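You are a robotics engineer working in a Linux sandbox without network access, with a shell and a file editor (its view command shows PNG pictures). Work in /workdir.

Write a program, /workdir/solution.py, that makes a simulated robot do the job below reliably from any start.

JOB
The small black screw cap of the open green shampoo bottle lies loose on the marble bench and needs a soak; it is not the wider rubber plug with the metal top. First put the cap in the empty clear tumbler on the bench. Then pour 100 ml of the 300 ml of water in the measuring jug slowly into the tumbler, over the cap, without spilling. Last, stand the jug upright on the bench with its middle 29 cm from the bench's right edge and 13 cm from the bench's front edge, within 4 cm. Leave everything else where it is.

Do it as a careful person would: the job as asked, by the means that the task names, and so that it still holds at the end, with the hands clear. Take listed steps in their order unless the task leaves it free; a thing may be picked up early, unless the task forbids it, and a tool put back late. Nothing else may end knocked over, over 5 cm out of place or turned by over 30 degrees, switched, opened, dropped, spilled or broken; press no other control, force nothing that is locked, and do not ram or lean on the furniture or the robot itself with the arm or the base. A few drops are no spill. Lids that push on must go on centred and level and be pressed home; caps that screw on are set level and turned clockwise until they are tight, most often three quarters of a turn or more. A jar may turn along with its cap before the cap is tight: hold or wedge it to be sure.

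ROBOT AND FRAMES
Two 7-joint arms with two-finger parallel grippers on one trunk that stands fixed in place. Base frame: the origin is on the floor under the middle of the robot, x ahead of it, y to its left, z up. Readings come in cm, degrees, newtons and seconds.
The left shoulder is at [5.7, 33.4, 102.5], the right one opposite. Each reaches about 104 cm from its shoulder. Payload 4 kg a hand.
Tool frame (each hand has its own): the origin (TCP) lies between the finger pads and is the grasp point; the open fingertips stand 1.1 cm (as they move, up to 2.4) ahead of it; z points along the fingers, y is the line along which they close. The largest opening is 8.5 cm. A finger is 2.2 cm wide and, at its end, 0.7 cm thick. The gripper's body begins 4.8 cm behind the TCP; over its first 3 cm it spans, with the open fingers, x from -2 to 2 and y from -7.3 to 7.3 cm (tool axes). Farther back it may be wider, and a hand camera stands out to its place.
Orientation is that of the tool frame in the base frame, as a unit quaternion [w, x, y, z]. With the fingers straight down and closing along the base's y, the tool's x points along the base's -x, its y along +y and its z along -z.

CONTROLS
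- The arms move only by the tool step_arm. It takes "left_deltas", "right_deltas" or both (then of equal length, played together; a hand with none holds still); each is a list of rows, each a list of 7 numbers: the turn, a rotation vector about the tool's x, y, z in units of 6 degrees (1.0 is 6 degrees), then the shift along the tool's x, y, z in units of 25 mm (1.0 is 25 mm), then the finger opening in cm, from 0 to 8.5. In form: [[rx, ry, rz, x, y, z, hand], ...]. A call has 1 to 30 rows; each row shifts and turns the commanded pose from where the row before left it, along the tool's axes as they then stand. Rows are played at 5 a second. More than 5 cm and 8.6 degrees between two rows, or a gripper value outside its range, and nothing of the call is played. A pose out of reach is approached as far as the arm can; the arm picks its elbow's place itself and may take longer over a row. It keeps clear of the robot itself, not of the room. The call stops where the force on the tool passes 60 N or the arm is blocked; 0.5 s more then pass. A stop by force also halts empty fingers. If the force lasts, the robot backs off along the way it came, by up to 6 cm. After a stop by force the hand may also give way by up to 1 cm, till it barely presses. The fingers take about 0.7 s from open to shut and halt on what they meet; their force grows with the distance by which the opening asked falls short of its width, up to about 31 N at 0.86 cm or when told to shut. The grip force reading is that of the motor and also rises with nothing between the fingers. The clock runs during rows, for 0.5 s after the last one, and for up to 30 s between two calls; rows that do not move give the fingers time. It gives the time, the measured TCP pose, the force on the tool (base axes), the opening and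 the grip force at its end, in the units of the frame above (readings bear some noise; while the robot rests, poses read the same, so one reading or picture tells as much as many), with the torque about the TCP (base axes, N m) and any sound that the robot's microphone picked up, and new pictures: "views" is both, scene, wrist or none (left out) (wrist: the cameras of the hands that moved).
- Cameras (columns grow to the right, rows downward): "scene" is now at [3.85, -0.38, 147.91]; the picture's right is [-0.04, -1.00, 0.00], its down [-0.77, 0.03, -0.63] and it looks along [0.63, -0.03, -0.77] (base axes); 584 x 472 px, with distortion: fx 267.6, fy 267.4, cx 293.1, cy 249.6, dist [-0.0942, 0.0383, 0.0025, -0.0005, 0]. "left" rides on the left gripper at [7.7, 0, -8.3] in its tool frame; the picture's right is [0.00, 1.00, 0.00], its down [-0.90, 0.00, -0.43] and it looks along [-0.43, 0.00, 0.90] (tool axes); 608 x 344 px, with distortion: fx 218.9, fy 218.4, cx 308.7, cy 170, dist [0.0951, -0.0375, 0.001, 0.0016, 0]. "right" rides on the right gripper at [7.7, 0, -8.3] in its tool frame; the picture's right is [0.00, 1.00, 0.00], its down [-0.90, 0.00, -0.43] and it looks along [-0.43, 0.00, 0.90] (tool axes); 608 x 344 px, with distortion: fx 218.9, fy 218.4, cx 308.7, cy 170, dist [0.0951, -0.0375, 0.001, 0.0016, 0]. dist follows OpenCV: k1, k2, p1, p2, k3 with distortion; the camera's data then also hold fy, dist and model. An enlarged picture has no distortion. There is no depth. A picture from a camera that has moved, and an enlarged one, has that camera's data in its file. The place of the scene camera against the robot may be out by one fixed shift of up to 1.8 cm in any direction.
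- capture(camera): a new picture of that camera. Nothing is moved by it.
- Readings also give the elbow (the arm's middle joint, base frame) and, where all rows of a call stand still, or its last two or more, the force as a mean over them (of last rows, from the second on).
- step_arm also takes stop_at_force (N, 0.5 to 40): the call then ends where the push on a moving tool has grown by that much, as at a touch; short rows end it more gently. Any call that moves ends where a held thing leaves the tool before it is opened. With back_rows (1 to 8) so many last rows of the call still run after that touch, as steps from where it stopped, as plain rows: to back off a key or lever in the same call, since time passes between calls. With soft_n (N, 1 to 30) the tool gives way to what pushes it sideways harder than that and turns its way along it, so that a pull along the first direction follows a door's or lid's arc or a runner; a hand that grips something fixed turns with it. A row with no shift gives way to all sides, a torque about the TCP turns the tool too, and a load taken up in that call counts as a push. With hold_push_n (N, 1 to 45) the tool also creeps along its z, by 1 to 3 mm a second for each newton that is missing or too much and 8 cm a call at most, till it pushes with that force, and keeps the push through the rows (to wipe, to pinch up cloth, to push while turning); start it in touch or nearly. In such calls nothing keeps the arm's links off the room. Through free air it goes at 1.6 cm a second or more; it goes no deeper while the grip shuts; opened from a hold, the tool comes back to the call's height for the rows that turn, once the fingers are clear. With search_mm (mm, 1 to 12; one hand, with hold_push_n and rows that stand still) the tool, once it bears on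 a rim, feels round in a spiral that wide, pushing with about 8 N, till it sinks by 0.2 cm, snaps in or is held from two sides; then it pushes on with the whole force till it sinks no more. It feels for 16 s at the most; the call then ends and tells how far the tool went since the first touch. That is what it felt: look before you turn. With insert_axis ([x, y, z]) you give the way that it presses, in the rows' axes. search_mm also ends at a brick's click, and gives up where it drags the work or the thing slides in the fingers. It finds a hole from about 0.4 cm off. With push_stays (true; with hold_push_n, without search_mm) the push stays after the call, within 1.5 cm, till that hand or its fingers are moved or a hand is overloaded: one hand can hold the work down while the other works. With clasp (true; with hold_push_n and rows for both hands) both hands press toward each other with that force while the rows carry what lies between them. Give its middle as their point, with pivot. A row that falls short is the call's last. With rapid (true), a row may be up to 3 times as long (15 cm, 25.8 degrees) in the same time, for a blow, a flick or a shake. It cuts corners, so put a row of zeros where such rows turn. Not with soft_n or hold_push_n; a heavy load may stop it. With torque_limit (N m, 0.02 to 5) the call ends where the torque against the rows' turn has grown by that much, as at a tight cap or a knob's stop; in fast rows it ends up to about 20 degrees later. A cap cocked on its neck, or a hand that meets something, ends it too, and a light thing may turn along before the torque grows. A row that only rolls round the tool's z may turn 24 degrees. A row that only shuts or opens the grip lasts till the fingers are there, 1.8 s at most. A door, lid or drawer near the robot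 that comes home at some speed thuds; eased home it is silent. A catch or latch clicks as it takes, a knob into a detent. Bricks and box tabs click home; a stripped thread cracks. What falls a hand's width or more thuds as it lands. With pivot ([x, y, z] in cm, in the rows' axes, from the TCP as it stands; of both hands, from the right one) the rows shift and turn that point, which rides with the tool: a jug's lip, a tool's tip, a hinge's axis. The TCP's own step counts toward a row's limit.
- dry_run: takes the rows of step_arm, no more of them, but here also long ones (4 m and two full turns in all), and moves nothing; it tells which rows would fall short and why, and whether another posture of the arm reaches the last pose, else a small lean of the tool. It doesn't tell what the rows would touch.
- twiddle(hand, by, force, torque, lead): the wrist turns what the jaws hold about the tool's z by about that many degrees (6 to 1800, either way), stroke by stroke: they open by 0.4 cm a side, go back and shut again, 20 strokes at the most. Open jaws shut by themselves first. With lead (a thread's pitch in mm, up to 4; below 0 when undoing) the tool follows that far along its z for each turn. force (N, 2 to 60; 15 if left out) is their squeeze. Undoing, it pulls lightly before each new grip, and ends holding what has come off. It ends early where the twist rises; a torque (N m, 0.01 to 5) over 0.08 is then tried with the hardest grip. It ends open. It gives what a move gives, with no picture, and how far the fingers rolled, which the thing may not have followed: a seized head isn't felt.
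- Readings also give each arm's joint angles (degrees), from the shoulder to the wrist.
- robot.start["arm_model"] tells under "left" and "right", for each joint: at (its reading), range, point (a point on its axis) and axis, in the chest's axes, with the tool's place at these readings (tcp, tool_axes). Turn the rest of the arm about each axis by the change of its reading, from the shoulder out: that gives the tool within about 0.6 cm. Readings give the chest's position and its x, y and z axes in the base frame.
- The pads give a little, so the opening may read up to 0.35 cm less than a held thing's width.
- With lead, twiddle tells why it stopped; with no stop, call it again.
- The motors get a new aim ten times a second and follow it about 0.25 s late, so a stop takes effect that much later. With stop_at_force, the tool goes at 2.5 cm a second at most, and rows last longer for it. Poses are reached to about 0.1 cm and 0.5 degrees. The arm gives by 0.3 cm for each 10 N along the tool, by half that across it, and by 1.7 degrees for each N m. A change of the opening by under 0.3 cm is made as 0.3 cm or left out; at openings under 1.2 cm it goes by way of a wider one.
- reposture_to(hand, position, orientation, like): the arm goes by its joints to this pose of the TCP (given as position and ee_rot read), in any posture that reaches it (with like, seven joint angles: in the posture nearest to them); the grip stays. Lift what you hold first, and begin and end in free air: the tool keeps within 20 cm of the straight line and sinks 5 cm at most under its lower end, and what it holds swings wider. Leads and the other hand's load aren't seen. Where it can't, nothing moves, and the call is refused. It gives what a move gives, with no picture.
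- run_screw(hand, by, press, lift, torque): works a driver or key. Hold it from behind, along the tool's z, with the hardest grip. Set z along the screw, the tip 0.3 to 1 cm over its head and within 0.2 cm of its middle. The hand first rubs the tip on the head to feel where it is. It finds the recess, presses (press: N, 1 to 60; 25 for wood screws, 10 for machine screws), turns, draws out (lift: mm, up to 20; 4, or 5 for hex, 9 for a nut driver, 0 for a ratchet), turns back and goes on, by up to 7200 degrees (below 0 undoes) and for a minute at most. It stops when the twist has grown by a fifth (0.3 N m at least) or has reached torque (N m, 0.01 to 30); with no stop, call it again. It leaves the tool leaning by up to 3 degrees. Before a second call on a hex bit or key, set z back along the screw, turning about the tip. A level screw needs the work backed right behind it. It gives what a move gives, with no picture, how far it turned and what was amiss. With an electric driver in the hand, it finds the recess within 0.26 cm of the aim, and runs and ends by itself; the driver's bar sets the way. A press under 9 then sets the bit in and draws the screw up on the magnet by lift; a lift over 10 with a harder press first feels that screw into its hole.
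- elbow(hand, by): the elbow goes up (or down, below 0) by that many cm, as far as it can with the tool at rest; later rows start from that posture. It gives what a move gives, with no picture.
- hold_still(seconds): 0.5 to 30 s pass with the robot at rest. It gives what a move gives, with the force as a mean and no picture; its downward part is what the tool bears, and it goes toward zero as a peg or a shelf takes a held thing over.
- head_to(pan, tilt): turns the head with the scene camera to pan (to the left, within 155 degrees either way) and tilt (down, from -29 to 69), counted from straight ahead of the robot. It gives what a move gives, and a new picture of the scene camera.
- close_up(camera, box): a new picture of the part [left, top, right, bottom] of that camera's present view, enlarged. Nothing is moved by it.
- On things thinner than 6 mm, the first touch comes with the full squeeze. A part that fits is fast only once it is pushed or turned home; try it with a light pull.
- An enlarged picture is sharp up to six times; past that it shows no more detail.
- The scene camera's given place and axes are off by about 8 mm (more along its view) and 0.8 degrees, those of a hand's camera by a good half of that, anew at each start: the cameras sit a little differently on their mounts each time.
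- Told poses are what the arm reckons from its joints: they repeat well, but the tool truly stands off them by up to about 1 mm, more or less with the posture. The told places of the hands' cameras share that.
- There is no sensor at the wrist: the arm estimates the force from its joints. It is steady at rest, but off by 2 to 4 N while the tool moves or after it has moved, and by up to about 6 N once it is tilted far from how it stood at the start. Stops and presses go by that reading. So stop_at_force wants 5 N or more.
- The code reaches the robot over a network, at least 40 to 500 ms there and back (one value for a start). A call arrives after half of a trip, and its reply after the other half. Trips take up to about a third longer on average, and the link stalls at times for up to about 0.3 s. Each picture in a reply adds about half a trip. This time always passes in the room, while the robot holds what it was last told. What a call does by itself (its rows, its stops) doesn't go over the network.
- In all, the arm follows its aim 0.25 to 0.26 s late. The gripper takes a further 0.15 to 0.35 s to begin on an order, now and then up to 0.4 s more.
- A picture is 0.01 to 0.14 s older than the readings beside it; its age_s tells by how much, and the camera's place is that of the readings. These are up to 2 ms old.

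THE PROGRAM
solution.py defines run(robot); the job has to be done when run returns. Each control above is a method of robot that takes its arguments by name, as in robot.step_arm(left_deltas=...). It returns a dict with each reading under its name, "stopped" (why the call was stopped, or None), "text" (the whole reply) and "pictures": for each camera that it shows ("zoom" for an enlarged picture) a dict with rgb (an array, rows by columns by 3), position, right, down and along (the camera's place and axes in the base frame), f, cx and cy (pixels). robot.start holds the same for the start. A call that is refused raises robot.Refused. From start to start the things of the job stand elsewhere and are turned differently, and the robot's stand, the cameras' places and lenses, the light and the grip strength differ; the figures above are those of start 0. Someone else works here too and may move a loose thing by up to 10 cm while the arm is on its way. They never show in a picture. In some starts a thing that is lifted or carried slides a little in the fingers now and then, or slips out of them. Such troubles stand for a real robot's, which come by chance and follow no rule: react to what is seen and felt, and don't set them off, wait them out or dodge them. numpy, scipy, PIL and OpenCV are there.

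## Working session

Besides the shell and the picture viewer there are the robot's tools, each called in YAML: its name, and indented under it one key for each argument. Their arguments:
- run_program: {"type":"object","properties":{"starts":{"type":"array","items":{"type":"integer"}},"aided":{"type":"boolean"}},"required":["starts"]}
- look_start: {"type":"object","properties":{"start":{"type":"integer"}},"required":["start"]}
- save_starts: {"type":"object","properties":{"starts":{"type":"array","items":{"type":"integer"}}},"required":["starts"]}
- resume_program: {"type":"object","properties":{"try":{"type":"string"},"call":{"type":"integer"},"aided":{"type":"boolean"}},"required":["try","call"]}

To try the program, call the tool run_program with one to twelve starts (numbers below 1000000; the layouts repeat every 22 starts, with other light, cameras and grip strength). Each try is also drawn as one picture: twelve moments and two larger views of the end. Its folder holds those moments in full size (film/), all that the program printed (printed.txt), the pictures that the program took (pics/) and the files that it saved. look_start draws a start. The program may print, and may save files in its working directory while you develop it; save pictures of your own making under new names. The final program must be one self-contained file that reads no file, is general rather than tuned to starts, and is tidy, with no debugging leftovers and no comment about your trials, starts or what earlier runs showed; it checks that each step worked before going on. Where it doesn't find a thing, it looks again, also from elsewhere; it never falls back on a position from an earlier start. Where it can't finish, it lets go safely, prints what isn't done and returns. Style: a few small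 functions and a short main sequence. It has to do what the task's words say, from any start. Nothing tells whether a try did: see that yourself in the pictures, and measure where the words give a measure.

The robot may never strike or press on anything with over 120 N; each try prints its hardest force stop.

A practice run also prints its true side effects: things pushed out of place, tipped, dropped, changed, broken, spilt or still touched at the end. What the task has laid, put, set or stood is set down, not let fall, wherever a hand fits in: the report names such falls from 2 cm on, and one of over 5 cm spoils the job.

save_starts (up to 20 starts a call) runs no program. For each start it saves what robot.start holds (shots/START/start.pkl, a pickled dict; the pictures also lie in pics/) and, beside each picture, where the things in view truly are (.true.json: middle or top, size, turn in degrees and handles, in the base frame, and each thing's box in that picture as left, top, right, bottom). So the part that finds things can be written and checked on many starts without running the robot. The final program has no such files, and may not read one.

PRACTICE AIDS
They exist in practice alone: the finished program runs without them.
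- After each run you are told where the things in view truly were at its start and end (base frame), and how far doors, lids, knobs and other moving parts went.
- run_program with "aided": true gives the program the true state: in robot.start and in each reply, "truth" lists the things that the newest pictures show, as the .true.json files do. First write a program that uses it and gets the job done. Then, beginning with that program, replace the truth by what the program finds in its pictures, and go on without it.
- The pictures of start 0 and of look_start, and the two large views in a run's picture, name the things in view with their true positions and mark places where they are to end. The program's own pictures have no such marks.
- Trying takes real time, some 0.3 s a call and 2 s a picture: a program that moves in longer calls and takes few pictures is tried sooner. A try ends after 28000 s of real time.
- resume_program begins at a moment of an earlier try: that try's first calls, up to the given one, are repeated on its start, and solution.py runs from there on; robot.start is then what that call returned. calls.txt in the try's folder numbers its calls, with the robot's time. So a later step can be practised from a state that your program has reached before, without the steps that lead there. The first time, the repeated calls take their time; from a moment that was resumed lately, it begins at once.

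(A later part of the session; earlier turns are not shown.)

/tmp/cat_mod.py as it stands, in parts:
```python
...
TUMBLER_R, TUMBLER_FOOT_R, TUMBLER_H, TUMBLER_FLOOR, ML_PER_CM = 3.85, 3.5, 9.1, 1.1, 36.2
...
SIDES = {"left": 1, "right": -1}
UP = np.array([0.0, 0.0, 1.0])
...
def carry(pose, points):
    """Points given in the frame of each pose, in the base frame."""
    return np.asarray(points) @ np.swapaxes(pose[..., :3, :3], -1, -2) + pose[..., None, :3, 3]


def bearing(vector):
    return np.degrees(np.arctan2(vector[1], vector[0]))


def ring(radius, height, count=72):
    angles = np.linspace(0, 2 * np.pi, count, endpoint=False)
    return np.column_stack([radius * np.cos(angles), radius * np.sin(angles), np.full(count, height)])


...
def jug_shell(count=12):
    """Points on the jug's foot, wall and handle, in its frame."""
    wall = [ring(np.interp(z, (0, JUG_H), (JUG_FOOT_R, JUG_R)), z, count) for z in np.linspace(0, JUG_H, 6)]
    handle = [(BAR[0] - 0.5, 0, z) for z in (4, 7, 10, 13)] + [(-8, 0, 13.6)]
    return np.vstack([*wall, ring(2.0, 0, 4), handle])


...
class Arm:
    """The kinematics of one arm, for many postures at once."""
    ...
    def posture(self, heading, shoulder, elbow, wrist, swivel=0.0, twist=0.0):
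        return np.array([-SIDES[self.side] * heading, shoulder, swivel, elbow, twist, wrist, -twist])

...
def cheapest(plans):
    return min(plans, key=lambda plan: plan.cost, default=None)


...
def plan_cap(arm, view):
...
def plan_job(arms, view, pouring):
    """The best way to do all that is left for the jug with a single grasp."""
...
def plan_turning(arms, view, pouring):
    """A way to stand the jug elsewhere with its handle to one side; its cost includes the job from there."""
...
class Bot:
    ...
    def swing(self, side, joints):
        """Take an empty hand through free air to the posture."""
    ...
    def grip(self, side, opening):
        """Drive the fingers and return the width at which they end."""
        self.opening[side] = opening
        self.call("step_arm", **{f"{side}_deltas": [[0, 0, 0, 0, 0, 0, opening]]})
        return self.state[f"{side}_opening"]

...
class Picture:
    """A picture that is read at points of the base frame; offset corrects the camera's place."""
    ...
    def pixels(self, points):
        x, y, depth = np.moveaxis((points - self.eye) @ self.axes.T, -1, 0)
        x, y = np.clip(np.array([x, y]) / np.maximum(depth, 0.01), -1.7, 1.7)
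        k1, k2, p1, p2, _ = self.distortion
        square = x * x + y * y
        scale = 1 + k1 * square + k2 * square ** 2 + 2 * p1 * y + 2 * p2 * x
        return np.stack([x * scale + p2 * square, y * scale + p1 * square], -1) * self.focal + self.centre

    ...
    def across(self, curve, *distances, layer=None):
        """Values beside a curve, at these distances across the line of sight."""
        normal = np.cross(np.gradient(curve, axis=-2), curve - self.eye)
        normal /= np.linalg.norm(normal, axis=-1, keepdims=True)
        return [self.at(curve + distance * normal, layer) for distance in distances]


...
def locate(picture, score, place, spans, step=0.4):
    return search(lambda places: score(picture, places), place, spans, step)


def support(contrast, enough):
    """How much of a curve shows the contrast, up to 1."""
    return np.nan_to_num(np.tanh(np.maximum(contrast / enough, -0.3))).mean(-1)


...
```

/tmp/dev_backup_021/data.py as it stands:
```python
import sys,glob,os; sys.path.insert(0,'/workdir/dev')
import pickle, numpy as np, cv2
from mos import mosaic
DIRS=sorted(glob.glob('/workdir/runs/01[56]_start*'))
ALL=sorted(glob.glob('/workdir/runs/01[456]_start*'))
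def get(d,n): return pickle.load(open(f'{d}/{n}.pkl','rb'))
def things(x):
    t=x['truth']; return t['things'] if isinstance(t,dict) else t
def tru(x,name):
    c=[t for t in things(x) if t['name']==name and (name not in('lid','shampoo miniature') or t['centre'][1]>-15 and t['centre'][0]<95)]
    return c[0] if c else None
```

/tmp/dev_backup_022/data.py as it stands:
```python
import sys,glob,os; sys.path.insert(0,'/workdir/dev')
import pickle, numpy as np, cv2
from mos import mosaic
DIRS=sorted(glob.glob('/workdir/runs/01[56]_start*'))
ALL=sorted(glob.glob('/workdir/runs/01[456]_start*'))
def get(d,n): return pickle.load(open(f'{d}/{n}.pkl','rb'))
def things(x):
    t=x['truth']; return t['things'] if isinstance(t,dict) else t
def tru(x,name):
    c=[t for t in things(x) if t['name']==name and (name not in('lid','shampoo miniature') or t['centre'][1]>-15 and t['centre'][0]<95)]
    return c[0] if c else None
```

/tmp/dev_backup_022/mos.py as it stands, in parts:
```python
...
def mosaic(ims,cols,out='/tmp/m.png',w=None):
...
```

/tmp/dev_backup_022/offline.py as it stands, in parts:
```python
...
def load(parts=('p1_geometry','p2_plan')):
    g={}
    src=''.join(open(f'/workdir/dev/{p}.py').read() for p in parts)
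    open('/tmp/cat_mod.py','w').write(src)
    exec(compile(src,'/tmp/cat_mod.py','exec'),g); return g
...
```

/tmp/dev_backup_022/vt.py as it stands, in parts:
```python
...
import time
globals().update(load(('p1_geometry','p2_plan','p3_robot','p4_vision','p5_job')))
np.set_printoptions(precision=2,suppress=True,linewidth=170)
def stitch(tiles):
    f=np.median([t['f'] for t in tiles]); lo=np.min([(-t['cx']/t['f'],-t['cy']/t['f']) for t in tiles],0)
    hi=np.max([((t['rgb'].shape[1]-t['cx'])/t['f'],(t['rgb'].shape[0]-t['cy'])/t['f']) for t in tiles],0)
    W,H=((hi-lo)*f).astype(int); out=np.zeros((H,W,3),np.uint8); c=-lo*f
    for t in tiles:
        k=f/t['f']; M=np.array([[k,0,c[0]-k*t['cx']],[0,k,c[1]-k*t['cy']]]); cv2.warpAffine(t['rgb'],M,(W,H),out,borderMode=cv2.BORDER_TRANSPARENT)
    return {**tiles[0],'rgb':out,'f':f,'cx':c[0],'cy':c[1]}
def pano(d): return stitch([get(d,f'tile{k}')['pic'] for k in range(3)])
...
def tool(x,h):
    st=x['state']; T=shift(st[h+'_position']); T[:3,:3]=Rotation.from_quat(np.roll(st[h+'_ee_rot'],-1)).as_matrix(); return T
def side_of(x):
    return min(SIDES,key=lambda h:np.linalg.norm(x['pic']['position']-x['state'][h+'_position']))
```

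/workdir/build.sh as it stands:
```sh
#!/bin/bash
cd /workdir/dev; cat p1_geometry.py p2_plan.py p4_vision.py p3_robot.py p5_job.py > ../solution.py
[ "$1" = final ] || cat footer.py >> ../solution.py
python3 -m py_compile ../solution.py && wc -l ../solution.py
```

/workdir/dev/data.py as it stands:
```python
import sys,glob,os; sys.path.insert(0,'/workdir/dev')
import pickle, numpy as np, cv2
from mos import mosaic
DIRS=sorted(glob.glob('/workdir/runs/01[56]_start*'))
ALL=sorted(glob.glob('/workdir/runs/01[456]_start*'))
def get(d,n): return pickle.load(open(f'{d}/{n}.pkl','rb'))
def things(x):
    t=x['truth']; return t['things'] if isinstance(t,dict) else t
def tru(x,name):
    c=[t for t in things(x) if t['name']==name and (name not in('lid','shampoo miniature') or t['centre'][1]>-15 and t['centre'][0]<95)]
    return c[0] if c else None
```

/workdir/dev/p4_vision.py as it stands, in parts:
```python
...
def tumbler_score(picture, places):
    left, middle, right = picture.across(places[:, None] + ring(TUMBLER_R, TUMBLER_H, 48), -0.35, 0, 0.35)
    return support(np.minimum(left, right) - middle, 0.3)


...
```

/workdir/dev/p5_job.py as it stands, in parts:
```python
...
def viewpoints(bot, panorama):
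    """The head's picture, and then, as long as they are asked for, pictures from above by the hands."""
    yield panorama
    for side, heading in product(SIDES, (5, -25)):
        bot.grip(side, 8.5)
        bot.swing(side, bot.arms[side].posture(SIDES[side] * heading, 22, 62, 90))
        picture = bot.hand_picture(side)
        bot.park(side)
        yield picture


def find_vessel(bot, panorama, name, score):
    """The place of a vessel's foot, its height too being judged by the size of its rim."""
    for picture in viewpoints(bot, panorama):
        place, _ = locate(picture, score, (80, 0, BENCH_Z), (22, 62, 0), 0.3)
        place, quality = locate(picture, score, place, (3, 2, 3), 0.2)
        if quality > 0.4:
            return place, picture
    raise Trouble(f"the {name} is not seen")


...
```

run_program:
  starts: [220,224,228,240]
  aided: true

```text
start 220: the program ran to its end; ended at 54 s after 17 calls; force stops 0; side effects: clean glass was pushed out of place; picture: runs/025_start220/film.png
truly, at the start (base frame, cm): lid middle [72.0, 24.0, 80.8], turned -90.0 degrees; tumbler middle [66.2, 5.6, 84.6], turned 119.0 degrees; measuring jug middle [72.5, -20.8, 87.3], turned 158.0 degrees; front strip top [72.8, -2.8, 80.0], turned -90.0 degrees; shampoo miniature middle [62.3, 38.1, 82.7], turned 40.0 degrees
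truly, at the end (base frame, cm): lid middle [72.0, 24.0, 80.8], turned -90.0 degrees; tumbler middle [81.7, 41.2, 84.6], turned 124.0 degrees; measuring jug middle [72.5, -20.8, 87.3], turned 158.0 degrees; front strip top [72.8, -2.8, 80.0], turned -90.0 degrees; spray cleaner middle [98.4, 40.5, 92.7], turned 90.0 degrees; shampoo miniature middle [62.3, 38.1, 82.7], turned 40.0 degrees; cleaning tub middle [104.3, 29.1, 84.1], turned -47.0 degrees; microfibre cloth middle [105.0, 28.4, 81.7], its own corners [[96.6, 31.3, 80.7], [97.3, 29.6, 81.0], [96.0, 28.5, 80.8], [96.7, 31.0, 82.5]], 30% lying open; toilet cloth middle [92.3, 10.9, 81.2], its own corners [[87.6, 16.6, 80.3], [87.1, 15.7, 80.8], [85.5, 14.9, 81.0], [87.4, 16.6, 82.0]], 28% lying open; door knob middle [57.4, 81.5, 98.5], turned to -0.0 degrees (shut 0.0, open 60.0); door bolt middle [58.5, 78.9, 84.2], slid to 0.0 (shut 0.0, open 2.6)
truly, parts that move: bathroom door turns from 0 (shut) to 88 (open) degrees: 0 at the start, 0 to 0 on the way, 0 at the end; door knob turns from 0 (shut) to 60 (open) degrees: -0 at the start, -0 to -0 on the way, -0 at the end; spray trigger turns from 0 (shut) to 20 (open) degrees: -0 at the start, -0 to -0 on the way, -0 at the end; door bolt slides from 0 (shut) to 26 (open) mm: 0 at the start, 0 to 0 on the way, 0 at the end
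[[81.0, 41.0], [77.0, 35.0], [81.0, 30.0], [83.0, 24.0], [81.0, 19.0], [77.0, 13.0], [79.0, 8.0], [78.0, 2.0], [86.0, -3.0]]
TROUBLE the left hand did not arrive: it fell short
Trouble: the left hand did not arrive: it fell short.

start 224: the program ran to its end; ended at 178 s after 96 calls; force stops 0; side effects: clean glass was pushed out of place; picture: runs/025_start224/film.png
truly, at the start (base frame, cm): lid middle [72.0, 24.0, 80.8], turned -90.0 degrees; tumbler middle [72.2, 10.8, 84.6], turned 113.0 degrees; measuring jug middle [66.6, -9.1, 87.3], turned 69.0 degrees; front strip top [72.8, -2.8, 80.0], turned -90.0 degrees
truly, at the end (base frame, cm): lid middle [72.0, 24.0, 80.8], turned -90.0 degrees; tumbler middle [78.4, 10.6, 84.6], turned 122.0 degrees; measuring jug middle [66.6, -9.1, 87.3], turned 69.0 degrees; front strip top [72.8, -2.8, 80.0], turned -90.0 degrees; bathroom door middle [27.5, 82.1, 100.4], turned to 0.0 degrees (shut 0.0, open 88.0)
truly, parts that move: bathroom door turns from 0 (shut) to 88 (open) degrees: 0 at the start, 0 to 0 on the way, 0 at the end; door knob turns from 0 (shut) to 60 (open) degrees: -0 at the start, -0 to -0 on the way, -0 at the end; spray trigger turns from 0 (shut) to 20 (open) degrees: -0 at the start, -0 to -0 on the way, -0 at the end; door bolt slides from 0 (shut) to 26 (open) mm: 0 at the start, 0 to 0 on the way, 0 at the end
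[[82.0, 43.0], [76.0, 38.0], [79.0, 32.0], [82.0, 21.0], [76.0, 16.0], [78.0, 10.0]]

start 228: the program ran to its end; ended at 247 s after 125 calls; force stops 0; side effects: clean glass was pushed out of place; picture: runs/025_start228/film.png
truly, at the start (base frame, cm): lid middle [77.0, 29.0, 80.8], turned -90.0 degrees; tumbler middle [73.1, 6.5, 84.6], turned -161.0 degrees; measuring jug middle [77.6, -14.4, 87.3], turned -164.0 degrees; front strip top [77.8, 2.2, 80.0], turned -90.0 degrees; bathroom door middle [32.5, 87.1, 100.4], turned to 0.0 degrees (shut 0.0, open 88.0); door knob middle [62.4, 86.5, 98.5], turned to -0.0 degrees (shut 0.0, open 60.0)
truly, at the end (base frame, cm): lid middle [77.0, 29.0, 80.8], turned -90.0 degrees; tumbler middle [89.3, 2.9, 84.6], turned 177.0 degrees; measuring jug middle [77.6, -14.4, 87.3], turned -164.0 degrees; front strip top [77.8, 2.2, 80.0], turned -90.0 degrees; bathroom door middle [32.5, 87.1, 100.4], turned to 0.0 degrees (shut 0.0, open 88.0)
truly, parts that move: bathroom door turns from 0 (shut) to 88 (open) degrees: 0 at the start, 0 to 0 on the way, 0 at the end; door knob turns from 0 (shut) to 60 (open) degrees: -0 at the start, -0 to -0 on the way, -0 at the end; empty soap box flap turns from 0 (shut) to 88 (open) degrees: 62 at the start, 62 to 62 on the way, 62 at the end; spray trigger turns from 0 (shut) to 20 (open) degrees: -0 at the start, -0 to -0 on the way, -0 at the end; door bolt slides from 0 (shut) to 26 (open) mm: 0 at the start, 0 to 0 on the way, 0 at the end; shower cap box flap turns from 0 (shut) to 88 (open) degrees: 0 at the start, 0 to 0 on the way, 0 at the end
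[[86.0, 46.0], [81.0, 41.0], [84.0, 35.0], [85.0, 24.0], [80.0, 19.0], [83.0, 13.0], [82.0, 8.0], [89.0, 2.0]]

start 240: the program ran to its end; ended at 255 s after 142 calls; force stops 0; side effects: clean glass was pushed out of place; picture: runs/025_start240/film.png
truly, at the start (base frame, cm): lid middle [72.0, 34.0, 80.8], turned -90.0 degrees; tumbler middle [65.8, 14.4, 84.6], turned -95.0 degrees; measuring jug middle [67.8, -10.0, 87.3], turned -108.0 degrees; front strip top [72.8, 7.2, 80.0], turned -90.0 degrees
truly, at the end (base frame, cm): lid middle [72.0, 34.0, 80.8], turned -90.0 degrees; tumbler middle [85.3, 7.9, 84.6], turned -111.0 degrees; measuring jug middle [67.8, -10.0, 87.3], turned -108.0 degrees; front strip top [72.8, 7.2, 80.0], turned -90.0 degrees; bathroom door middle [27.5, 92.1, 100.4], turned to 0.0 degrees (shut 0.0, open 88.0); shampoo miniature middle [63.1, 52.4, 82.7], turned -61.0 degrees
truly, parts that move: bathroom door turns from 0 (shut) to 88 (open) degrees: 0 at the start, 0 to 0 on the way, 0 at the end; empty soap box flap turns from 0 (shut) to 88 (open) degrees: 62 at the start, 62 to 62 on the way, 62 at the end; spray trigger turns from 0 (shut) to 20 (open) degrees: -0 at the start, -0 to -0 on the way, -0 at the end; door bolt slides from 0 (shut) to 26 (open) mm: 0 at the start, 0 to 0 on the way, 0 at the end; shower cap box flap turns from 0 (shut) to 88 (open) degrees: 0 at the start, 0 to 0 on the way, 0 at the end
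[[81.0, 52.0], [77.0, 46.0], [80.0, 41.0], [82.0, 35.0], [81.0, 30.0], [76.0, 24.0], [78.0, 19.0], [77.0, 13.0], [85.0, 8.0]]
```

```bash
cd /workdir && ./build.sh final && export OMP_NUM_THREADS=1; cat > /tmp/t29.py <<'E'
import sys; sys.path.insert(0,'/workdir/dev')
from vt import *
F=sorted(glob.glob('/workdir/runs/025_*/d/spot*.pkl')); ims=[];hs=[]
for f in F:
    t,D=pickle.load(open(f,'rb')); o=[]
    for k,(data,off) in D.items():
        P=Picture(data,off); p,q=locate(P,tumbler_score,[*t[:2],80],(1.5,1.5,0),.2); g,gq=locate(P,tumbler_score,(80,0,80),(22,62,0),.3) if k in('tile','far','near') else (p,q)
        o.append(f'{k} {q:.2f}'+(f' WRONG {gq:.2f}' if np.linalg.norm(g-p)>1.5 else ''))
    print(f[-16:-4],t[:2],o)
    ims.append(D['z17'][0]['rgb'][...,::-1].copy())
    if 'far' in D and len(hs)<6: hs+=[D[k][0]['rgb'][...,::-1].copy() for k in('far','near')]
mosaic(ims,6,w=320); a=cv2.imread('/tmp/m.png'); mosaic(hs,3,w=640); b=cv2.imread('/tmp/m.png'); cv2.imwrite('/tmp/m.png',np.vstack([a,b]))
E
python3 /tmp/t29.py
```

```text
1048 ../solution.py
224/d/spot00 [65.9 14. ] ['far 0.17', 'near 0.87', 'tile 0.55', 'z34 0.00', 'z17 0.00']
224/d/spot01 [76.3 38.2] ['tile 0.84', 'z34 0.90', 'z17 0.97']
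224/d/spot02 [79.3 32.6] ['far 0.80', 'near 0.79', 'tile 0.51', 'z34 0.62', 'z17 0.76']
224/d/spot03 [82.4 21.6] ['tile 0.54', 'z34 0.64', 'z17 0.78']
224/d/spot04 [76.4 16.1] ['far 0.70', 'near 0.75', 'tile 0.75', 'z34 0.82', 'z17 0.95']
224/d/spot05 [78.4 10.6] ['tile 0.48', 'z34 0.61', 'z17 0.76']
228/d/spot00 [86.3 46.8] ['far 0.92', 'near 0.39', 'tile 0.72', 'z34 0.84', 'z17 0.95']
228/d/spot01 [81.3 41.3] ['tile 0.77', 'z34 0.83', 'z17 0.96']
228/d/spot02 [84.3 35.8] ['far 0.84', 'near 0.57', 'tile 0.44', 'z34 0.54', 'z17 0.72']
228/d/spot03 [85.2 24.7] ['tile 0.54', 'z34 0.75', 'z17 0.89']
228/d/spot04 [80.3 19.3] ['far 0.81', 'near 0.71', 'tile 0.74', 'z34 0.81', 'z17 0.89']
228/d/spot05 [83.1 13.8] ['tile 0.23', 'z34 0.41', 'z17 0.63']
228/d/spot06 [82.2  8.4] ['far 0.91', 'near 0.44', 'tile 0.54', 'z34 0.63', 'z17 0.79']
228/d/spot07 [89.3  2.9] ['tile 0.52', 'z34 0.63', 'z17 0.77']
240/d/spot00 [81.4 51.9] ['far 0.54', 'near 0.49', 'tile 0.58', 'z34 0.66', 'z17 0.72']
240/d/spot01 [77.3 46.5] ['tile 0.75', 'z34 0.78', 'z17 0.80']
240/d/spot02 [80.3 41. ] ['far 0.77', 'near 0.69', 'tile 0.42', 'z34 0.53', 'z17 0.63']
240/d/spot03 [82.3 35.5] ['tile 0.41', 'z34 0.54', 'z17 0.62']
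240/d/spot04 [81.3 29.9] ['far 0.67', 'near 0.56', 'tile 0.61', 'z34 0.65', 'z17 0.73']
240/d/spot05 [76.3 24.4] ['tile 0.38', 'z34 0.78', 'z17 0.90']
240/d/spot06 [78.3 18.8] ['far 0.60', 'near 0.57', 'tile 0.35', 'z34 0.48', 'z17 0.62']
240/d/spot07 [77.3 13.3] ['tile 0.57', 'z34 0.63', 'z17 0.72']
240/d/spot08 [85.3  7.9] ['far 0.70', 'near 0.00 WRONG 0.17', 'tile 0.53', 'z34 0.61', 'z17 0.74']
```

View /tmp/m.png

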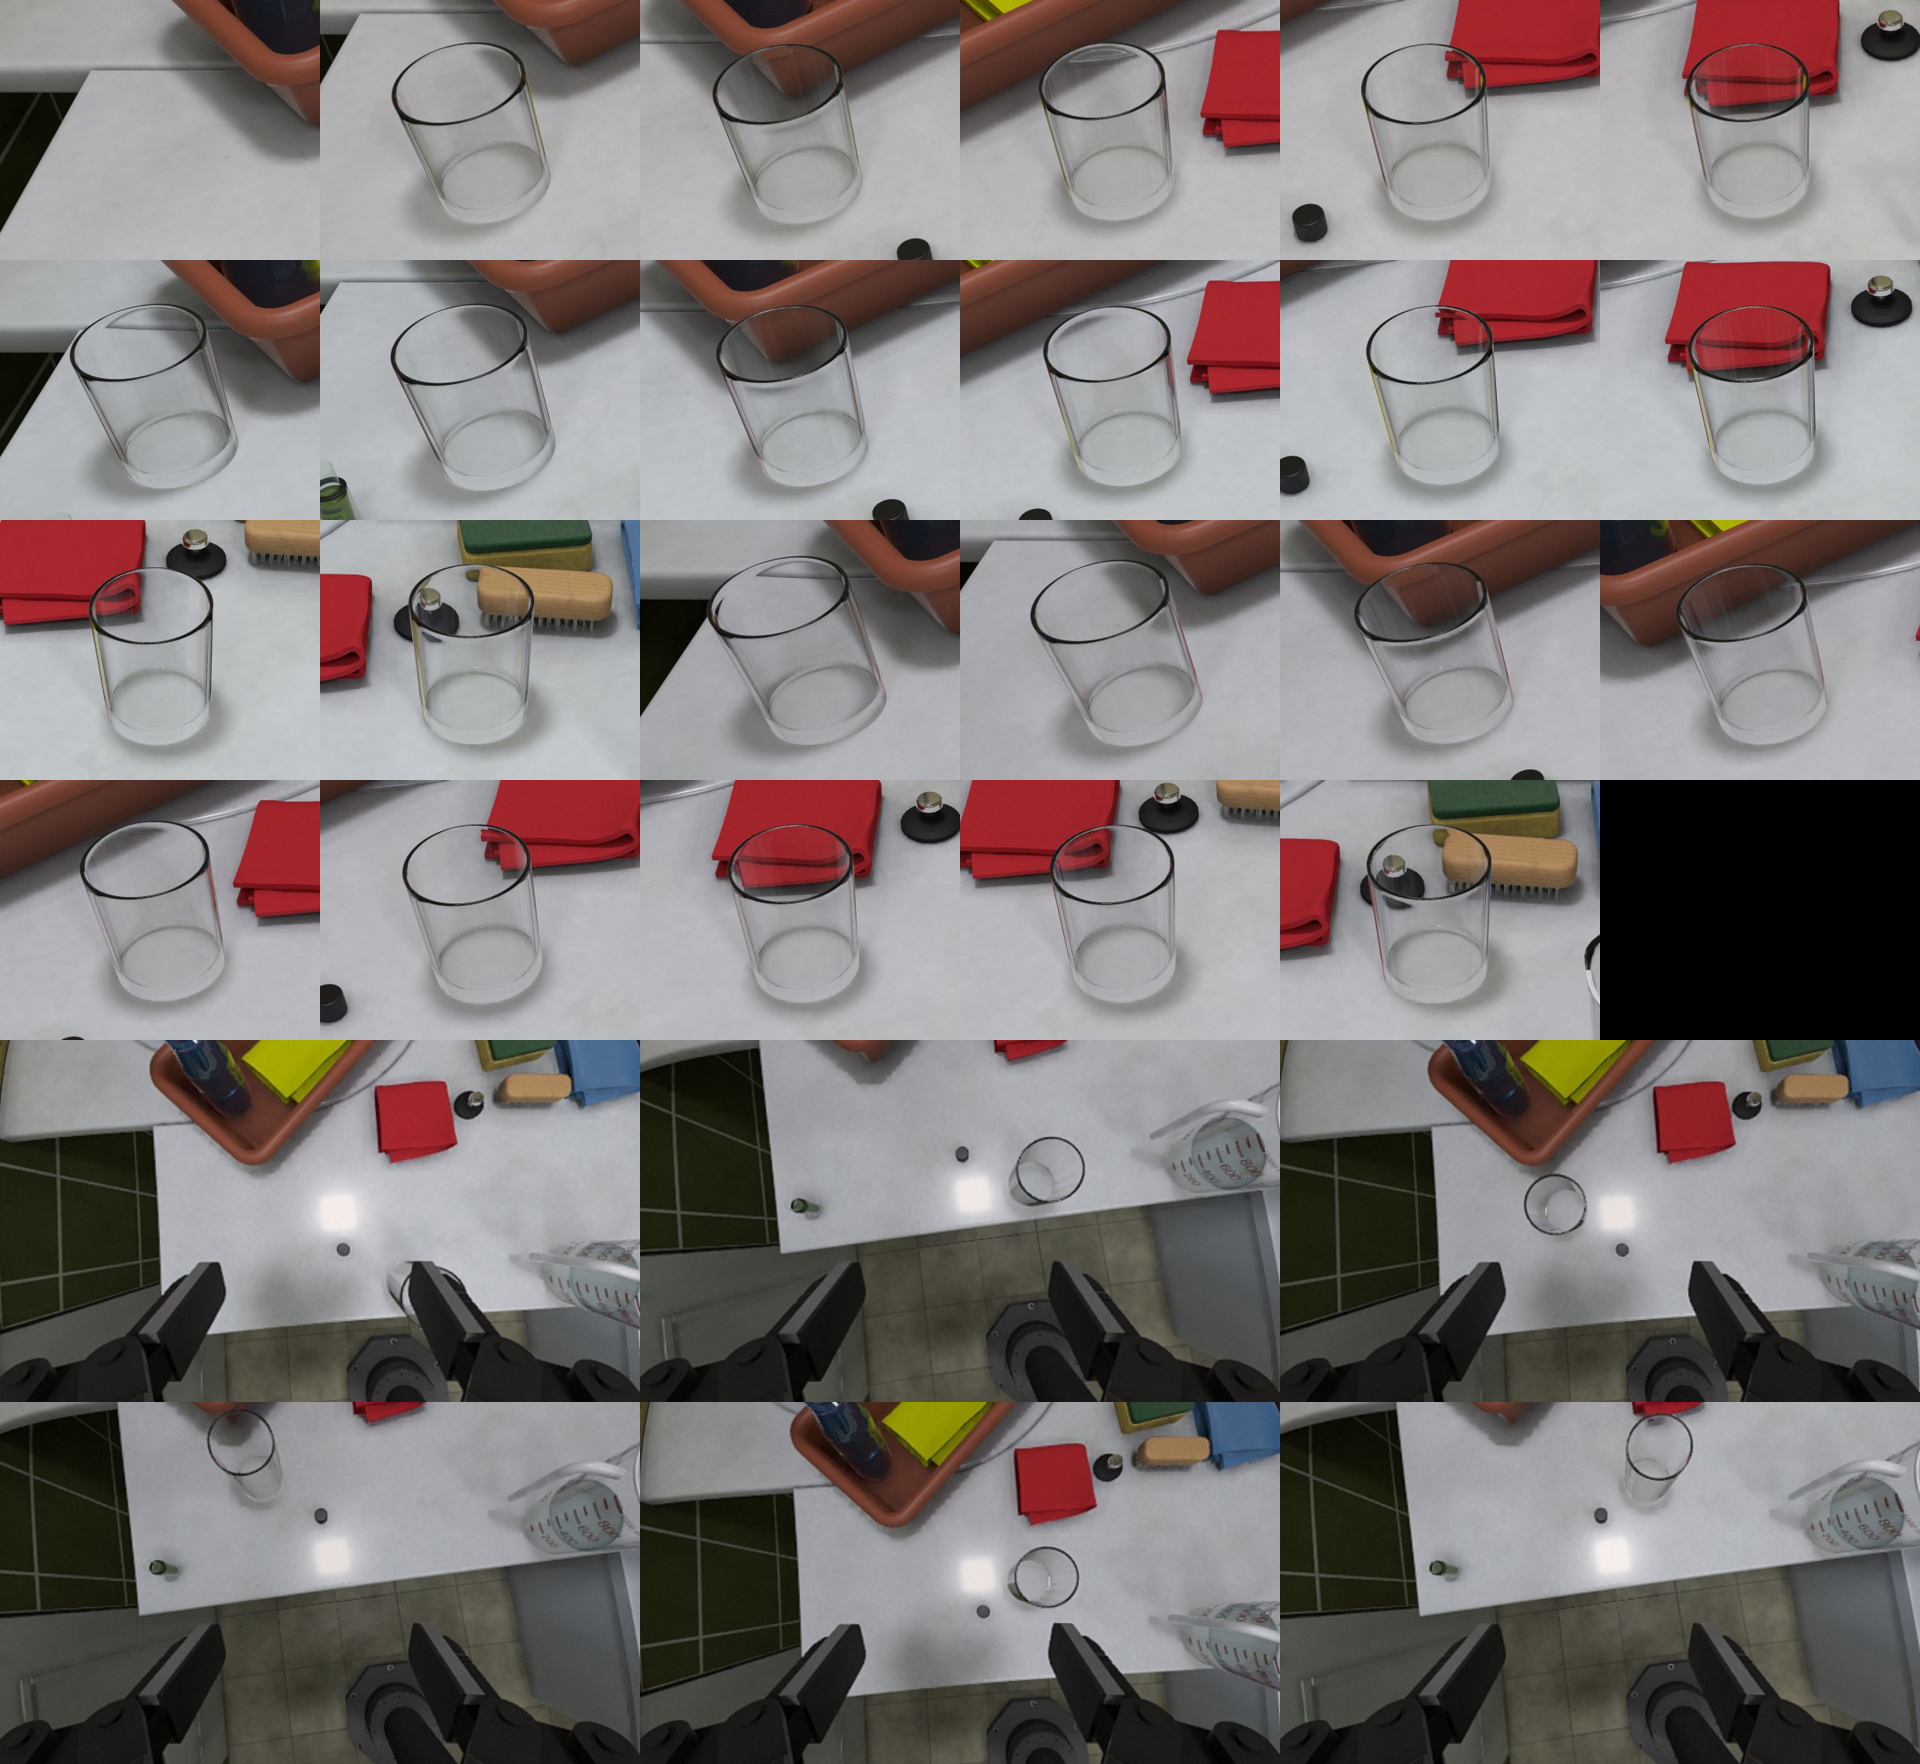

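```bash
cd /workdir && export OMP_NUM_THREADS=1; cat > /tmp/t30.py <<'E'
import sys; sys.path.insert(0,'/workdir/dev')
from vt import *
S=[]
for f in sorted(glob.glob('/workdir/runs/025_*/d/spot*.pkl'))[1:]:
    t,D=pickle.load(open(f,'rb')); S.append((f[-16:-13]+f[-6:-4],Picture(*D['tile']),t[:2]))
X=[pickle.load(open(f'/workdir/runs/024_start217/d/{n:03d}_zoom.pkl','rb')) for n in (27,28,29)]
S.append(('217',Picture(stitch([x['pic'] for x in X]),X[0]['offset']),np.array([82.6,36])))
for d in DIRS[::3]:
    S.append((d[-3:],Picture(pano(d)),np.array(tru(get(d,'scene'),'tumbler')['centre'][:2])))
def line(P,c,d,layer=None):
    l,m,r=P.across(c,-d,0,d,layer=layer); return np.minimum(l,r)-m
def rim(p): return p[:,None]+ring(TUMBLER_R,TUMBLER_H,48)
def walls(P,p,inset):
    s=np.cross(p-P.eye,UP); s/=np.linalg.norm(s,axis=1,keepdims=True); z=np.linspace(2,8,10); r=3.46+0.043*z-inset
    return p[:,None,None]+np.array([-1,1])[:,None,None]*r[:,None]*s[:,None,None]+z[:,None]*UP
red=lambda P:P.colour[...,0].copy()
def bend(P,c,d):
    l,m,r=P.across(c,-d,0,d); return np.abs(l+r-2*m)/2
V={'old':lambda P,p:support(line(P,rim(p),.35),.3),
 'red':lambda P,p:support(line(P,rim(p),.35,red(P)),.3),
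 'red.2':lambda P,p:support(line(P,rim(p),.35,red(P)),.2),
 'redn':lambda P,p:support(line(P,rim(p),.25,red(P)),.2),
 'max':lambda P,p:support(np.maximum(line(P,rim(p),.3,red(P)),line(P,rim(p),.3)),.2),
 'abs':lambda P,p:support(np.maximum(line(P,rim(p),.3,red(P)),line(P,rim(p),.3,-P.light)),.2),
 'walls.15':lambda P,p:support(line(P,walls(P,p,.15),.35),.06).mean(1),
 'walls.3':lambda P,p:support(line(P,walls(P,p,.3),.35),.06).mean(1),
 'walls.45':lambda P,p:support(line(P,walls(P,p,.45),.35),.06).mean(1),
}
R={}
for n,P,t in S:
    G=np.stack(np.meshgrid(np.arange(58,102,.3),np.arange(-62,62,.3),[80.]),-1).reshape(-1,3)
    u=P.pixels(G+9*UP); G=G[(u>0).all(1)&(u<P.light.shape[::-1]).all(1)]
    c=locate(P,lambda P,p:V['red'](P,p),[*t,80],(2.2,2.2,0),.15)[0]
    G=np.vstack([G,c]); d=np.linalg.norm(G-c,axis=1)
    R[n]=d,{k:np.concatenate([f(P,g) for g in np.array_split(G,12)]) for k,f in V.items()}
pickle.dump(R,open('/tmp/tum.pkl','wb'))
E
time python3 /tmp/t30.py; cat > /tmp/t31.py <<'E'
import pickle,numpy as np
R=pickle.load(open('/tmp/tum.pkl','rb'))
def ev(name,f):
    T=np.array([(f(s)[-1],f(s)[d<.8].max(),f(s)[d>2.5].max()) for d,s in R.values()]); o=np.argsort(T[:,0]-T[:,2])[:4]; N=list(R)
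    print(f'{name:14s} true min {T[:,0].min():.2f} med {np.median(T[:,0]):.2f} | wrong max {T[:,2].max():.2f} med {np.median(T[:,2]):.2f} |',[(N[i],round(T[i,0],2),round(T[i,2],2)) for i in o])
np.set_printoptions(legacy='1.25')
for k in next(iter(R.values()))[1]: ev(k,lambda s:s[k])
for a in ('red','redn','max'):
  for w in ('walls.15','walls.3'):
    for k in (.25,.4): ev(f'{a}+{k}{w}',lambda s:(1-k)*s[a]+k*s[w])
E
python3 /tmp/t31.py
```

```text
old            true min -0.04 med 0.53 | wrong max 0.51 med 0.13 | [('132', -0.04, 0.51), ('120', 0.02, 0.29), ('217', 0.25, 0.15), ('22805', 0.21, 0.11)]
red            true min 0.03 med 0.60 | wrong max 0.52 med 0.12 | [('132', 0.07, 0.52), ('120', 0.03, 0.4), ('217', 0.39, 0.15), ('126', 0.42, 0.17)]
red.2          true min 0.04 med 0.67 | wrong max 0.57 med 0.14 | [('132', 0.09, 0.57), ('120', 0.04, 0.47), ('126', 0.43, 0.18), ('217', 0.47, 0.16)]
redn           true min 0.03 med 0.66 | wrong max 0.42 med 0.10 | [('132', 0.04, 0.42), ('120', 0.03, 0.33), ('126', 0.31, 0.16), ('217', 0.49, 0.11)]
max            true min 0.05 med 0.66 | wrong max 0.49 med 0.16 | [('132', 0.07, 0.49), ('120', 0.05, 0.4), ('126', 0.34, 0.19), ('217', 0.49, 0.16)]
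abs            true min 0.09 med 0.75 | wrong max 0.55 med 0.23 | [('132', 0.09, 0.55), ('120', 0.1, 0.48), ('126', 0.49, 0.3), ('22803', 0.58, 0.26)]
walls.15       true min -0.10 med 0.48 | wrong max 0.84 med 0.50 | [('132', -0.1, 0.73), ('120', -0.02, 0.74), ('22800', 0.4, 0.84), ('24000', 0.18, 0.5)]
walls.3        true min -0.15 med 0.33 | wrong max 0.83 med 0.52 | [('132', -0.11, 0.7), ('120', -0.15, 0.64), ('22405', 0.06, 0.67), ('22802', 0.26, 0.72)]
walls.45       true min -0.29 med -0.03 | wrong max 0.90 med 0.62 | [('114', -0.29, 0.79), ('22803', -0.16, 0.79), ('22804', -0.15, 0.74), ('117', -0.16, 0.71)]
red+0.25walls.15 true min 0.02 med 0.57 | wrong max 0.57 med 0.10 | [('132', 0.03, 0.57), ('120', 0.02, 0.34), ('217', 0.41, 0.08), ('126', 0.5, 0.17)]
red+0.4walls.15 true min 0.01 med 0.57 | wrong max 0.60 med 0.16 | [('132', 0.01, 0.6), ('120', 0.01, 0.42), ('22807', 0.49, 0.2), ('217', 0.43, 0.13)]
red+0.25walls.3 true min -0.02 med 0.57 | wrong max 0.55 med 0.14 | [('132', 0.03, 0.55), ('120', -0.02, 0.35), ('126', 0.39, 0.14), ('24005', 0.4, 0.14)]
red+0.4walls.3 true min -0.04 med 0.55 | wrong max 0.56 med 0.19 | [('132', 0.0, 0.56), ('120', -0.04, 0.34), ('22807', 0.36, 0.21), ('24008', 0.35, 0.19)]
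redn+0.25walls.15 true min 0.01 med 0.61 | wrong max 0.50 med 0.10 | [('132', 0.01, 0.5), ('120', 0.02, 0.29), ('126', 0.42, 0.14), ('24008', 0.49, 0.1)]
redn+0.4walls.15 true min -0.01 med 0.58 | wrong max 0.55 med 0.16 | [('132', -0.01, 0.55), ('120', 0.01, 0.38), ('126', 0.49, 0.2), ('24008', 0.45, 0.15)]
redn+0.25walls.3 true min -0.02 med 0.60 | wrong max 0.47 med 0.12 | [('132', 0.0, 0.47), ('120', -0.02, 0.29), ('126', 0.31, 0.1), ('24008', 0.42, 0.14)]
redn+0.4walls.3 true min -0.05 med 0.57 | wrong max 0.51 med 0.18 | [('132', -0.02, 0.51), ('120', -0.05, 0.27), ('126', 0.31, 0.18), ('22805', 0.47, 0.29)]
max+0.25walls.15 true min 0.03 med 0.63 | wrong max 0.55 med 0.12 | [('132', 0.03, 0.55), ('120', 0.03, 0.36), ('126', 0.45, 0.21), ('24005', 0.5, 0.12)]
max+0.4walls.15 true min 0.00 med 0.60 | wrong max 0.58 med 0.17 | [('132', 0.0, 0.58), ('120', 0.02, 0.43), ('126', 0.51, 0.25), ('24005', 0.45, 0.14)]
max+0.25walls.3 true min -0.00 med 0.62 | wrong max 0.52 med 0.14 | [('132', 0.02, 0.52), ('120', -0.0, 0.34), ('126', 0.33, 0.15), ('24005', 0.44, 0.14)]
max+0.4walls.3 true min -0.03 med 0.58 | wrong max 0.54 med 0.21 | [('132', -0.0, 0.54), ('120', -0.03, 0.33), ('126', 0.33, 0.21), ('22805', 0.51, 0.32)]
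real	3m51.894s
user	3m42.533s
sys	0m9.342s
```

```bash
cd /workdir && export OMP_NUM_THREADS=1; python3 - <<'E'
def sub(f,a,b):
    s=open(f'dev/{f}.py').read(); assert s.count(a)==1,(f,a,s.count(a)); open(f'dev/{f}.py','w').write(s.replace(a,b))
sub('p4_vision','''    left, middle, right = picture.across(places[:, None] + ring(TUMBLER_R, TUMBLER_H, 48), -0.35, 0, 0.35)
    return support(np.minimum(left, right) - middle, 0.3)
''','''    """The rim is a dark line; in red light it stands out from the brown and red things as well."""
    rims = places[:, None] + ring(TUMBLER_R, TUMBLER_H, 48)
    left, middle, right = picture.across(rims, -0.35, 0, 0.35, layer=picture.colour[..., 0])
    return support(np.minimum(left, right) - middle, 0.2)
''')
sub('p5_job','''    for side, heading in product(SIDES, (5, -25)):
        bot.grip(side, 8.5)
        bot.swing(side, bot.arms[side].posture(SIDES[side] * heading, 22, 62, 90))
''','''    for bends, side in product(((30, 65, 57), (10, 98, 44)), SIDES):
        bot.grip(side, 8.5)
        bot.swing(side, bot.arms[side].posture(-10 * SIDES[side], *bends))
''')
sub('p5_job','''        if quality > 0.4:
            return place, picture''','''        if quality > 0.33:
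            return place, picture''')
E
cat > /tmp/t32.py <<'E'
import sys; sys.path.insert(0,'/workdir/dev')
from vt import *
import re
def old(picture, places):
    left, middle, right = picture.across(places[:, None] + ring(TUMBLER_R, TUMBLER_H, 48), -0.35, 0, 0.35)
    return support(np.minimum(left, right) - middle, 0.3)
out={}
for r in sorted(glob.glob('/workdir/runs/02[234]_*')):
    L=open(r+'/log.txt').read().split('\n'); k=0
    for l,nx in zip(L,L[1:]):
        m=re.match(r'\[.*?\] (\d+) locate \(tumbler_score\) -> \(\[\s*(\S+)\s+(\S+)',l)
        if not m: continue
        f=glob.glob(f'{r}/d/{int(m[1]):03d}_*.pkl')[0]; x=pickle.load(open(f,'rb')); cam=f[-8:-4]
        kind='hand' if cam!='zoom' else 'pour' if 'water_volume' in nx else 'confirm' if 'confirm' in nx or 'realign' in nx else None
        if not kind or not tru(x,'tumbler'): continue
        if kind=='pour':
            k+=1
            if k%4: continue
        t=np.array(tru(x,'tumbler')['centre'][:2])
        if kind=='hand':
            h=side_of(x)
            if x['state'][h+'_opening']>3: continue
            P=Picture(x['pic'],tool(x,h)[:3,:3]@x['hand'][h][0])
        else: P=Picture(x['pic'],x['offset'])
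        s=2 if kind=='pour' else 11
        (a,qa),(b,qb)=[locate(P,sc,[*t,80],(s,s,0),.25 if kind!='confirm' else .4) for sc in (old,tumbler_score)]
        out.setdefault(kind,[]).append((np.linalg.norm(a[:2]-t),qa,np.linalg.norm(b[:2]-t),qb,np.linalg.norm(a-b),int(r[-3:]),int(m[1])))
for k,v in out.items():
    v=np.array(v); print(k,len(v),'median',np.median(v,0)[:5]); print(v[np.argsort(v[:,3])[:4]]); w=v[v[:,2]>2.5]; print('wrong',len(w),w[np.argsort(-w[:,3])[:4]]); print('worst shift',v[v[:,2]<2.5][:,4].max())
E
time python3 /tmp/t32.py
```

```text
Traceback (most recent call last):
  File "/tmp/t32.py", line 13, in <module>
    f=glob.glob(f'{r}/d/{int(m[1]):03d}_*.pkl')[0]; x=pickle.load(open(f,'rb')); cam=f[-8:-4]
      ~~~~~~~~~~~~~~~~~~~~~~~~~~~~~~~~~~~~~~~~~^^^
IndexError: list index out of range

real	0m20.276s
user	0m16.557s
sys	0m3.564s
```

```bash
cd /workdir && export OMP_NUM_THREADS=1; sed -i "s|        f=glob.glob(f'{r}/d/{int(m\[1\]):03d}_\*.pkl')\[0\]; x=|        f=glob.glob(f'{r}/d/{int(m[1]):03d}_*.pkl')\n        if not f: continue\n        f=f[0]; x=|" /tmp/t32.py; time python3 /tmp/t32.py
```

```text
confirm 157 median [0.28 0.88 0.28 0.97 0.  ]
[[  9.73   0.02   9.31   0.04  14.54 184.    78.  ]
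 [ 13.33   0.03  13.49   0.04   0.16 208.    67.  ]
 [ 10.82   0.05  13.39   0.04  23.56 209.    33.  ]
 [ 10.85   0.03  10.81   0.06   0.04 202.    33.  ]]
wrong 14 [[ 10.26   0.15  10.07   0.18   0.31 187.   103.  ]
 [ 11.63   0.14  11.65   0.18   0.04 217.    15.  ]
 [  9.08   0.11   9.1    0.15   0.04 202.    79.  ]
 [  9.53   0.08   9.6    0.12   0.14 180.    33.  ]]
worst shift 0.09938079900000302
hand 21 median [0.12 0.59 0.12 0.63 0.  ]
[[  0.18   0.2    0.1    0.31   0.18 187.    20.  ]
 [  0.3    0.4    0.28   0.45   0.03 184.    42.  ]
 [  0.09   0.4    0.09   0.46   0.   178.    20.  ]
 [  0.26   0.42   0.26   0.46   0.   182.    43.  ]]
wrong 0 []
worst shift 0.17786456215091195
pour 58 median [0.11 0.74 0.12 0.77 0.03]
[[  0.17   0.45   0.17   0.46   0.   191.    71.  ]
 [  0.1    0.46   0.09   0.47   0.06 191.    79.  ]
 [  0.06   0.5    0.06   0.5    0.   191.    63.  ]
 [  0.11   0.57   0.08   0.59   0.04 208.    86.  ]]
wrong 0 []
worst shift 0.13888888888888573
real	0m50.353s
user	0m39.972s
sys	0m10.180s
```

```bash
cd /workdir && export OMP_NUM_THREADS=1; cat > /tmp/t33.py <<'E'
import sys; sys.path.insert(0,'/workdir/dev')
from vt import *
import copy
globals().update(load(('p1_geometry','p2_plan','p3_robot','p4_vision','p5_job')))
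V=pickle.load(open('/tmp/V.pkl','rb')); rng=np.random.default_rng(int(sys.argv[2])); what=sys.argv[1]; keep=[]
def free(v):
    C=cKDTree(v.clutter[v.clutter[:,2]<81][:,:2]); js=carry(v.jug,jug_shell(24))[:,:2]
    ok=np.linalg.norm(v.cap-v.tumbler)>6.5 and np.linalg.norm(js-v.tumbler,axis=1).min()>5.5 and np.linalg.norm(js-v.cap,axis=1).min()>3
    if what=='tumbler': return ok and C.query(v.tumbler)[0]>5 and v.tumbler[0]>v.front+4.5 and v.tumbler[1]<v.right+107
    if what=='jug': return ok and C.query(js)[0].min()>1 and v.jug[0,3]>v.front+6
    return ok and C.query(v.cap)[0]>2.7 and v.cap[0]>v.front+2
for n in sorted(V):
    while True:
        v=copy.deepcopy(V[n]); v.failed_pours=[]; a=rng.uniform(0,6.283); m=rng.uniform(7,10)*np.array([np.cos(a),np.sin(a)])
        {'tumbler':v.tumbler,'cap':v.cap,'jug':v.jug[:2,3]}[what][:]+=m
        if free(v): break
    st=pickle.load(open(f'/workdir/shots/{n%22}/start.pkl','rb')); arms=[Arm(st,s) for s in SIDES]; t=time.time()
    c=cheapest([p for a in arms for p in plan_cap(a,v)])
    o=f'{n} front {v.front:.0f} cap {v.cap.round()} tum {v.tumbler.round()} jug {v.jug[:2,3].round()}@{bearing(v.jug[:2,0]):.0f} goal {v.goal.round()}| cap {c and round(c.cost)}'; bad=c is None
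    if what!='cap':
        p=plan_job(arms,v,True); o+=f' job {p and round(p.cost)}'
        if p is None:
            q=plan_turning(arms,v,True); o+=f' turning {q and round(q.cost)}'; bad|=q is None or q.cost>200
    if bad: pickle.dump((n,v),open(f'/tmp/bad_{what}_{sys.argv[2]}_{n}.pkl','wb'))
    print(o,f'{time.time()-t:.0f}s','BAD'*bool(bad),flush=True)
E
timeout 570 python3 /tmp/t33.py tumbler 1
```

```text
114 front 62 cap [72. 25.] tum [79. 20.] jug [66. -9.]@-114 goal [ 75. -28.]| cap 10 job 59 3s 
115 front 58 cap [70. 34.] tum [64. 26.] jug [76. -5.]@125 goal [ 71. -20.]| cap 7 job 16 3s 
116 front 60 cap [71. 22.] tum [69. -5.] jug [ 77. -15.]@59 goal [ 73. -32.]| cap 9 job 19 4s 
117 front 70 cap [83. 24.] tum [79.  3.] jug [ 79. -13.]@76 goal [ 83. -30.]| cap 17 job 15 4s 
118 front 64 cap [76. 28.] tum [69. 14.] jug [ 78. -14.]@15 goal [ 77. -25.]| cap 6 job None turning 58 16s 
119 front 65 cap [77. 33.] tum [81. 26.] jug [84. -6.]@-28 goal [ 78. -21.]| cap 33 job None turning 153 19s 
120 front 63 cap [75. 27.] tum [82. 25.] jug [69.  0.]@91 goal [ 76. -27.]| cap 13 job 44 3s 
121 front 70 cap [81. 28.] tum [81.  9.] jug [90. -9.]@-78 goal [ 83. -25.]| cap 13 job 58 3s 
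122 front 59 cap [70. 28.] tum [73. 11.] jug [75. -4.]@33 goal [ 72. -26.]| cap 7 job 258 4s 
123 front 59 cap [71. 30.] tum [64. 20.] jug [ 74. -10.]@-135 goal [ 72. -22.]| cap 5 job 31 4s 
124 front 64 cap [77. 34.] tum [72. 16.] jug [ 76. -10.]@-109 goal [ 77. -19.]| cap 6 job 32 4s 
125 front 64 cap [76. 35.] tum [82. 47.] jug [84. -5.]@17 goal [ 77. -18.]| cap 10 job 44 3s 
126 front 64 cap [76. 29.] tum [ 76. -14.] jug [ 87. -14.]@-95 goal [ 77. -24.]| cap 61 job 71 4s 
127 front 60 cap [72. 23.] tum [68. 12.] jug [69. -9.]@123 goal [ 73. -31.]| cap 6 job 16 5s 
128 front 66 cap [78. 24.] tum [79. 11.] jug [77. -0.]@44 goal [ 79. -29.]| cap 32 job 109 3s 
129 front 58 cap [71. 34.] tum [79. 33.] jug [70.  2.]@49 goal [ 71. -19.]| cap 8 job None turning 51 28s 
130 front 59 cap [70. 35.] tum [65.  8.] jug [67. -7.]@71 goal [ 72. -19.]| cap 6 job 28 4s 
131 front 64 cap [76. 34.] tum [68. 30.] jug [79.  9.]@118 goal [ 77. -20.]| cap 31 job 15 5s 
132 front 59 cap [70. 23.] tum [64. 13.] jug [ 73. -22.]@-23 goal [ 72. -31.]| cap 6 job None turning 61 19s 
133 front 59 cap [70. 24.] tum [77.  6.] jug [67. -2.]@149 goal [ 72. -30.]| cap 27 job 30 4s 
```

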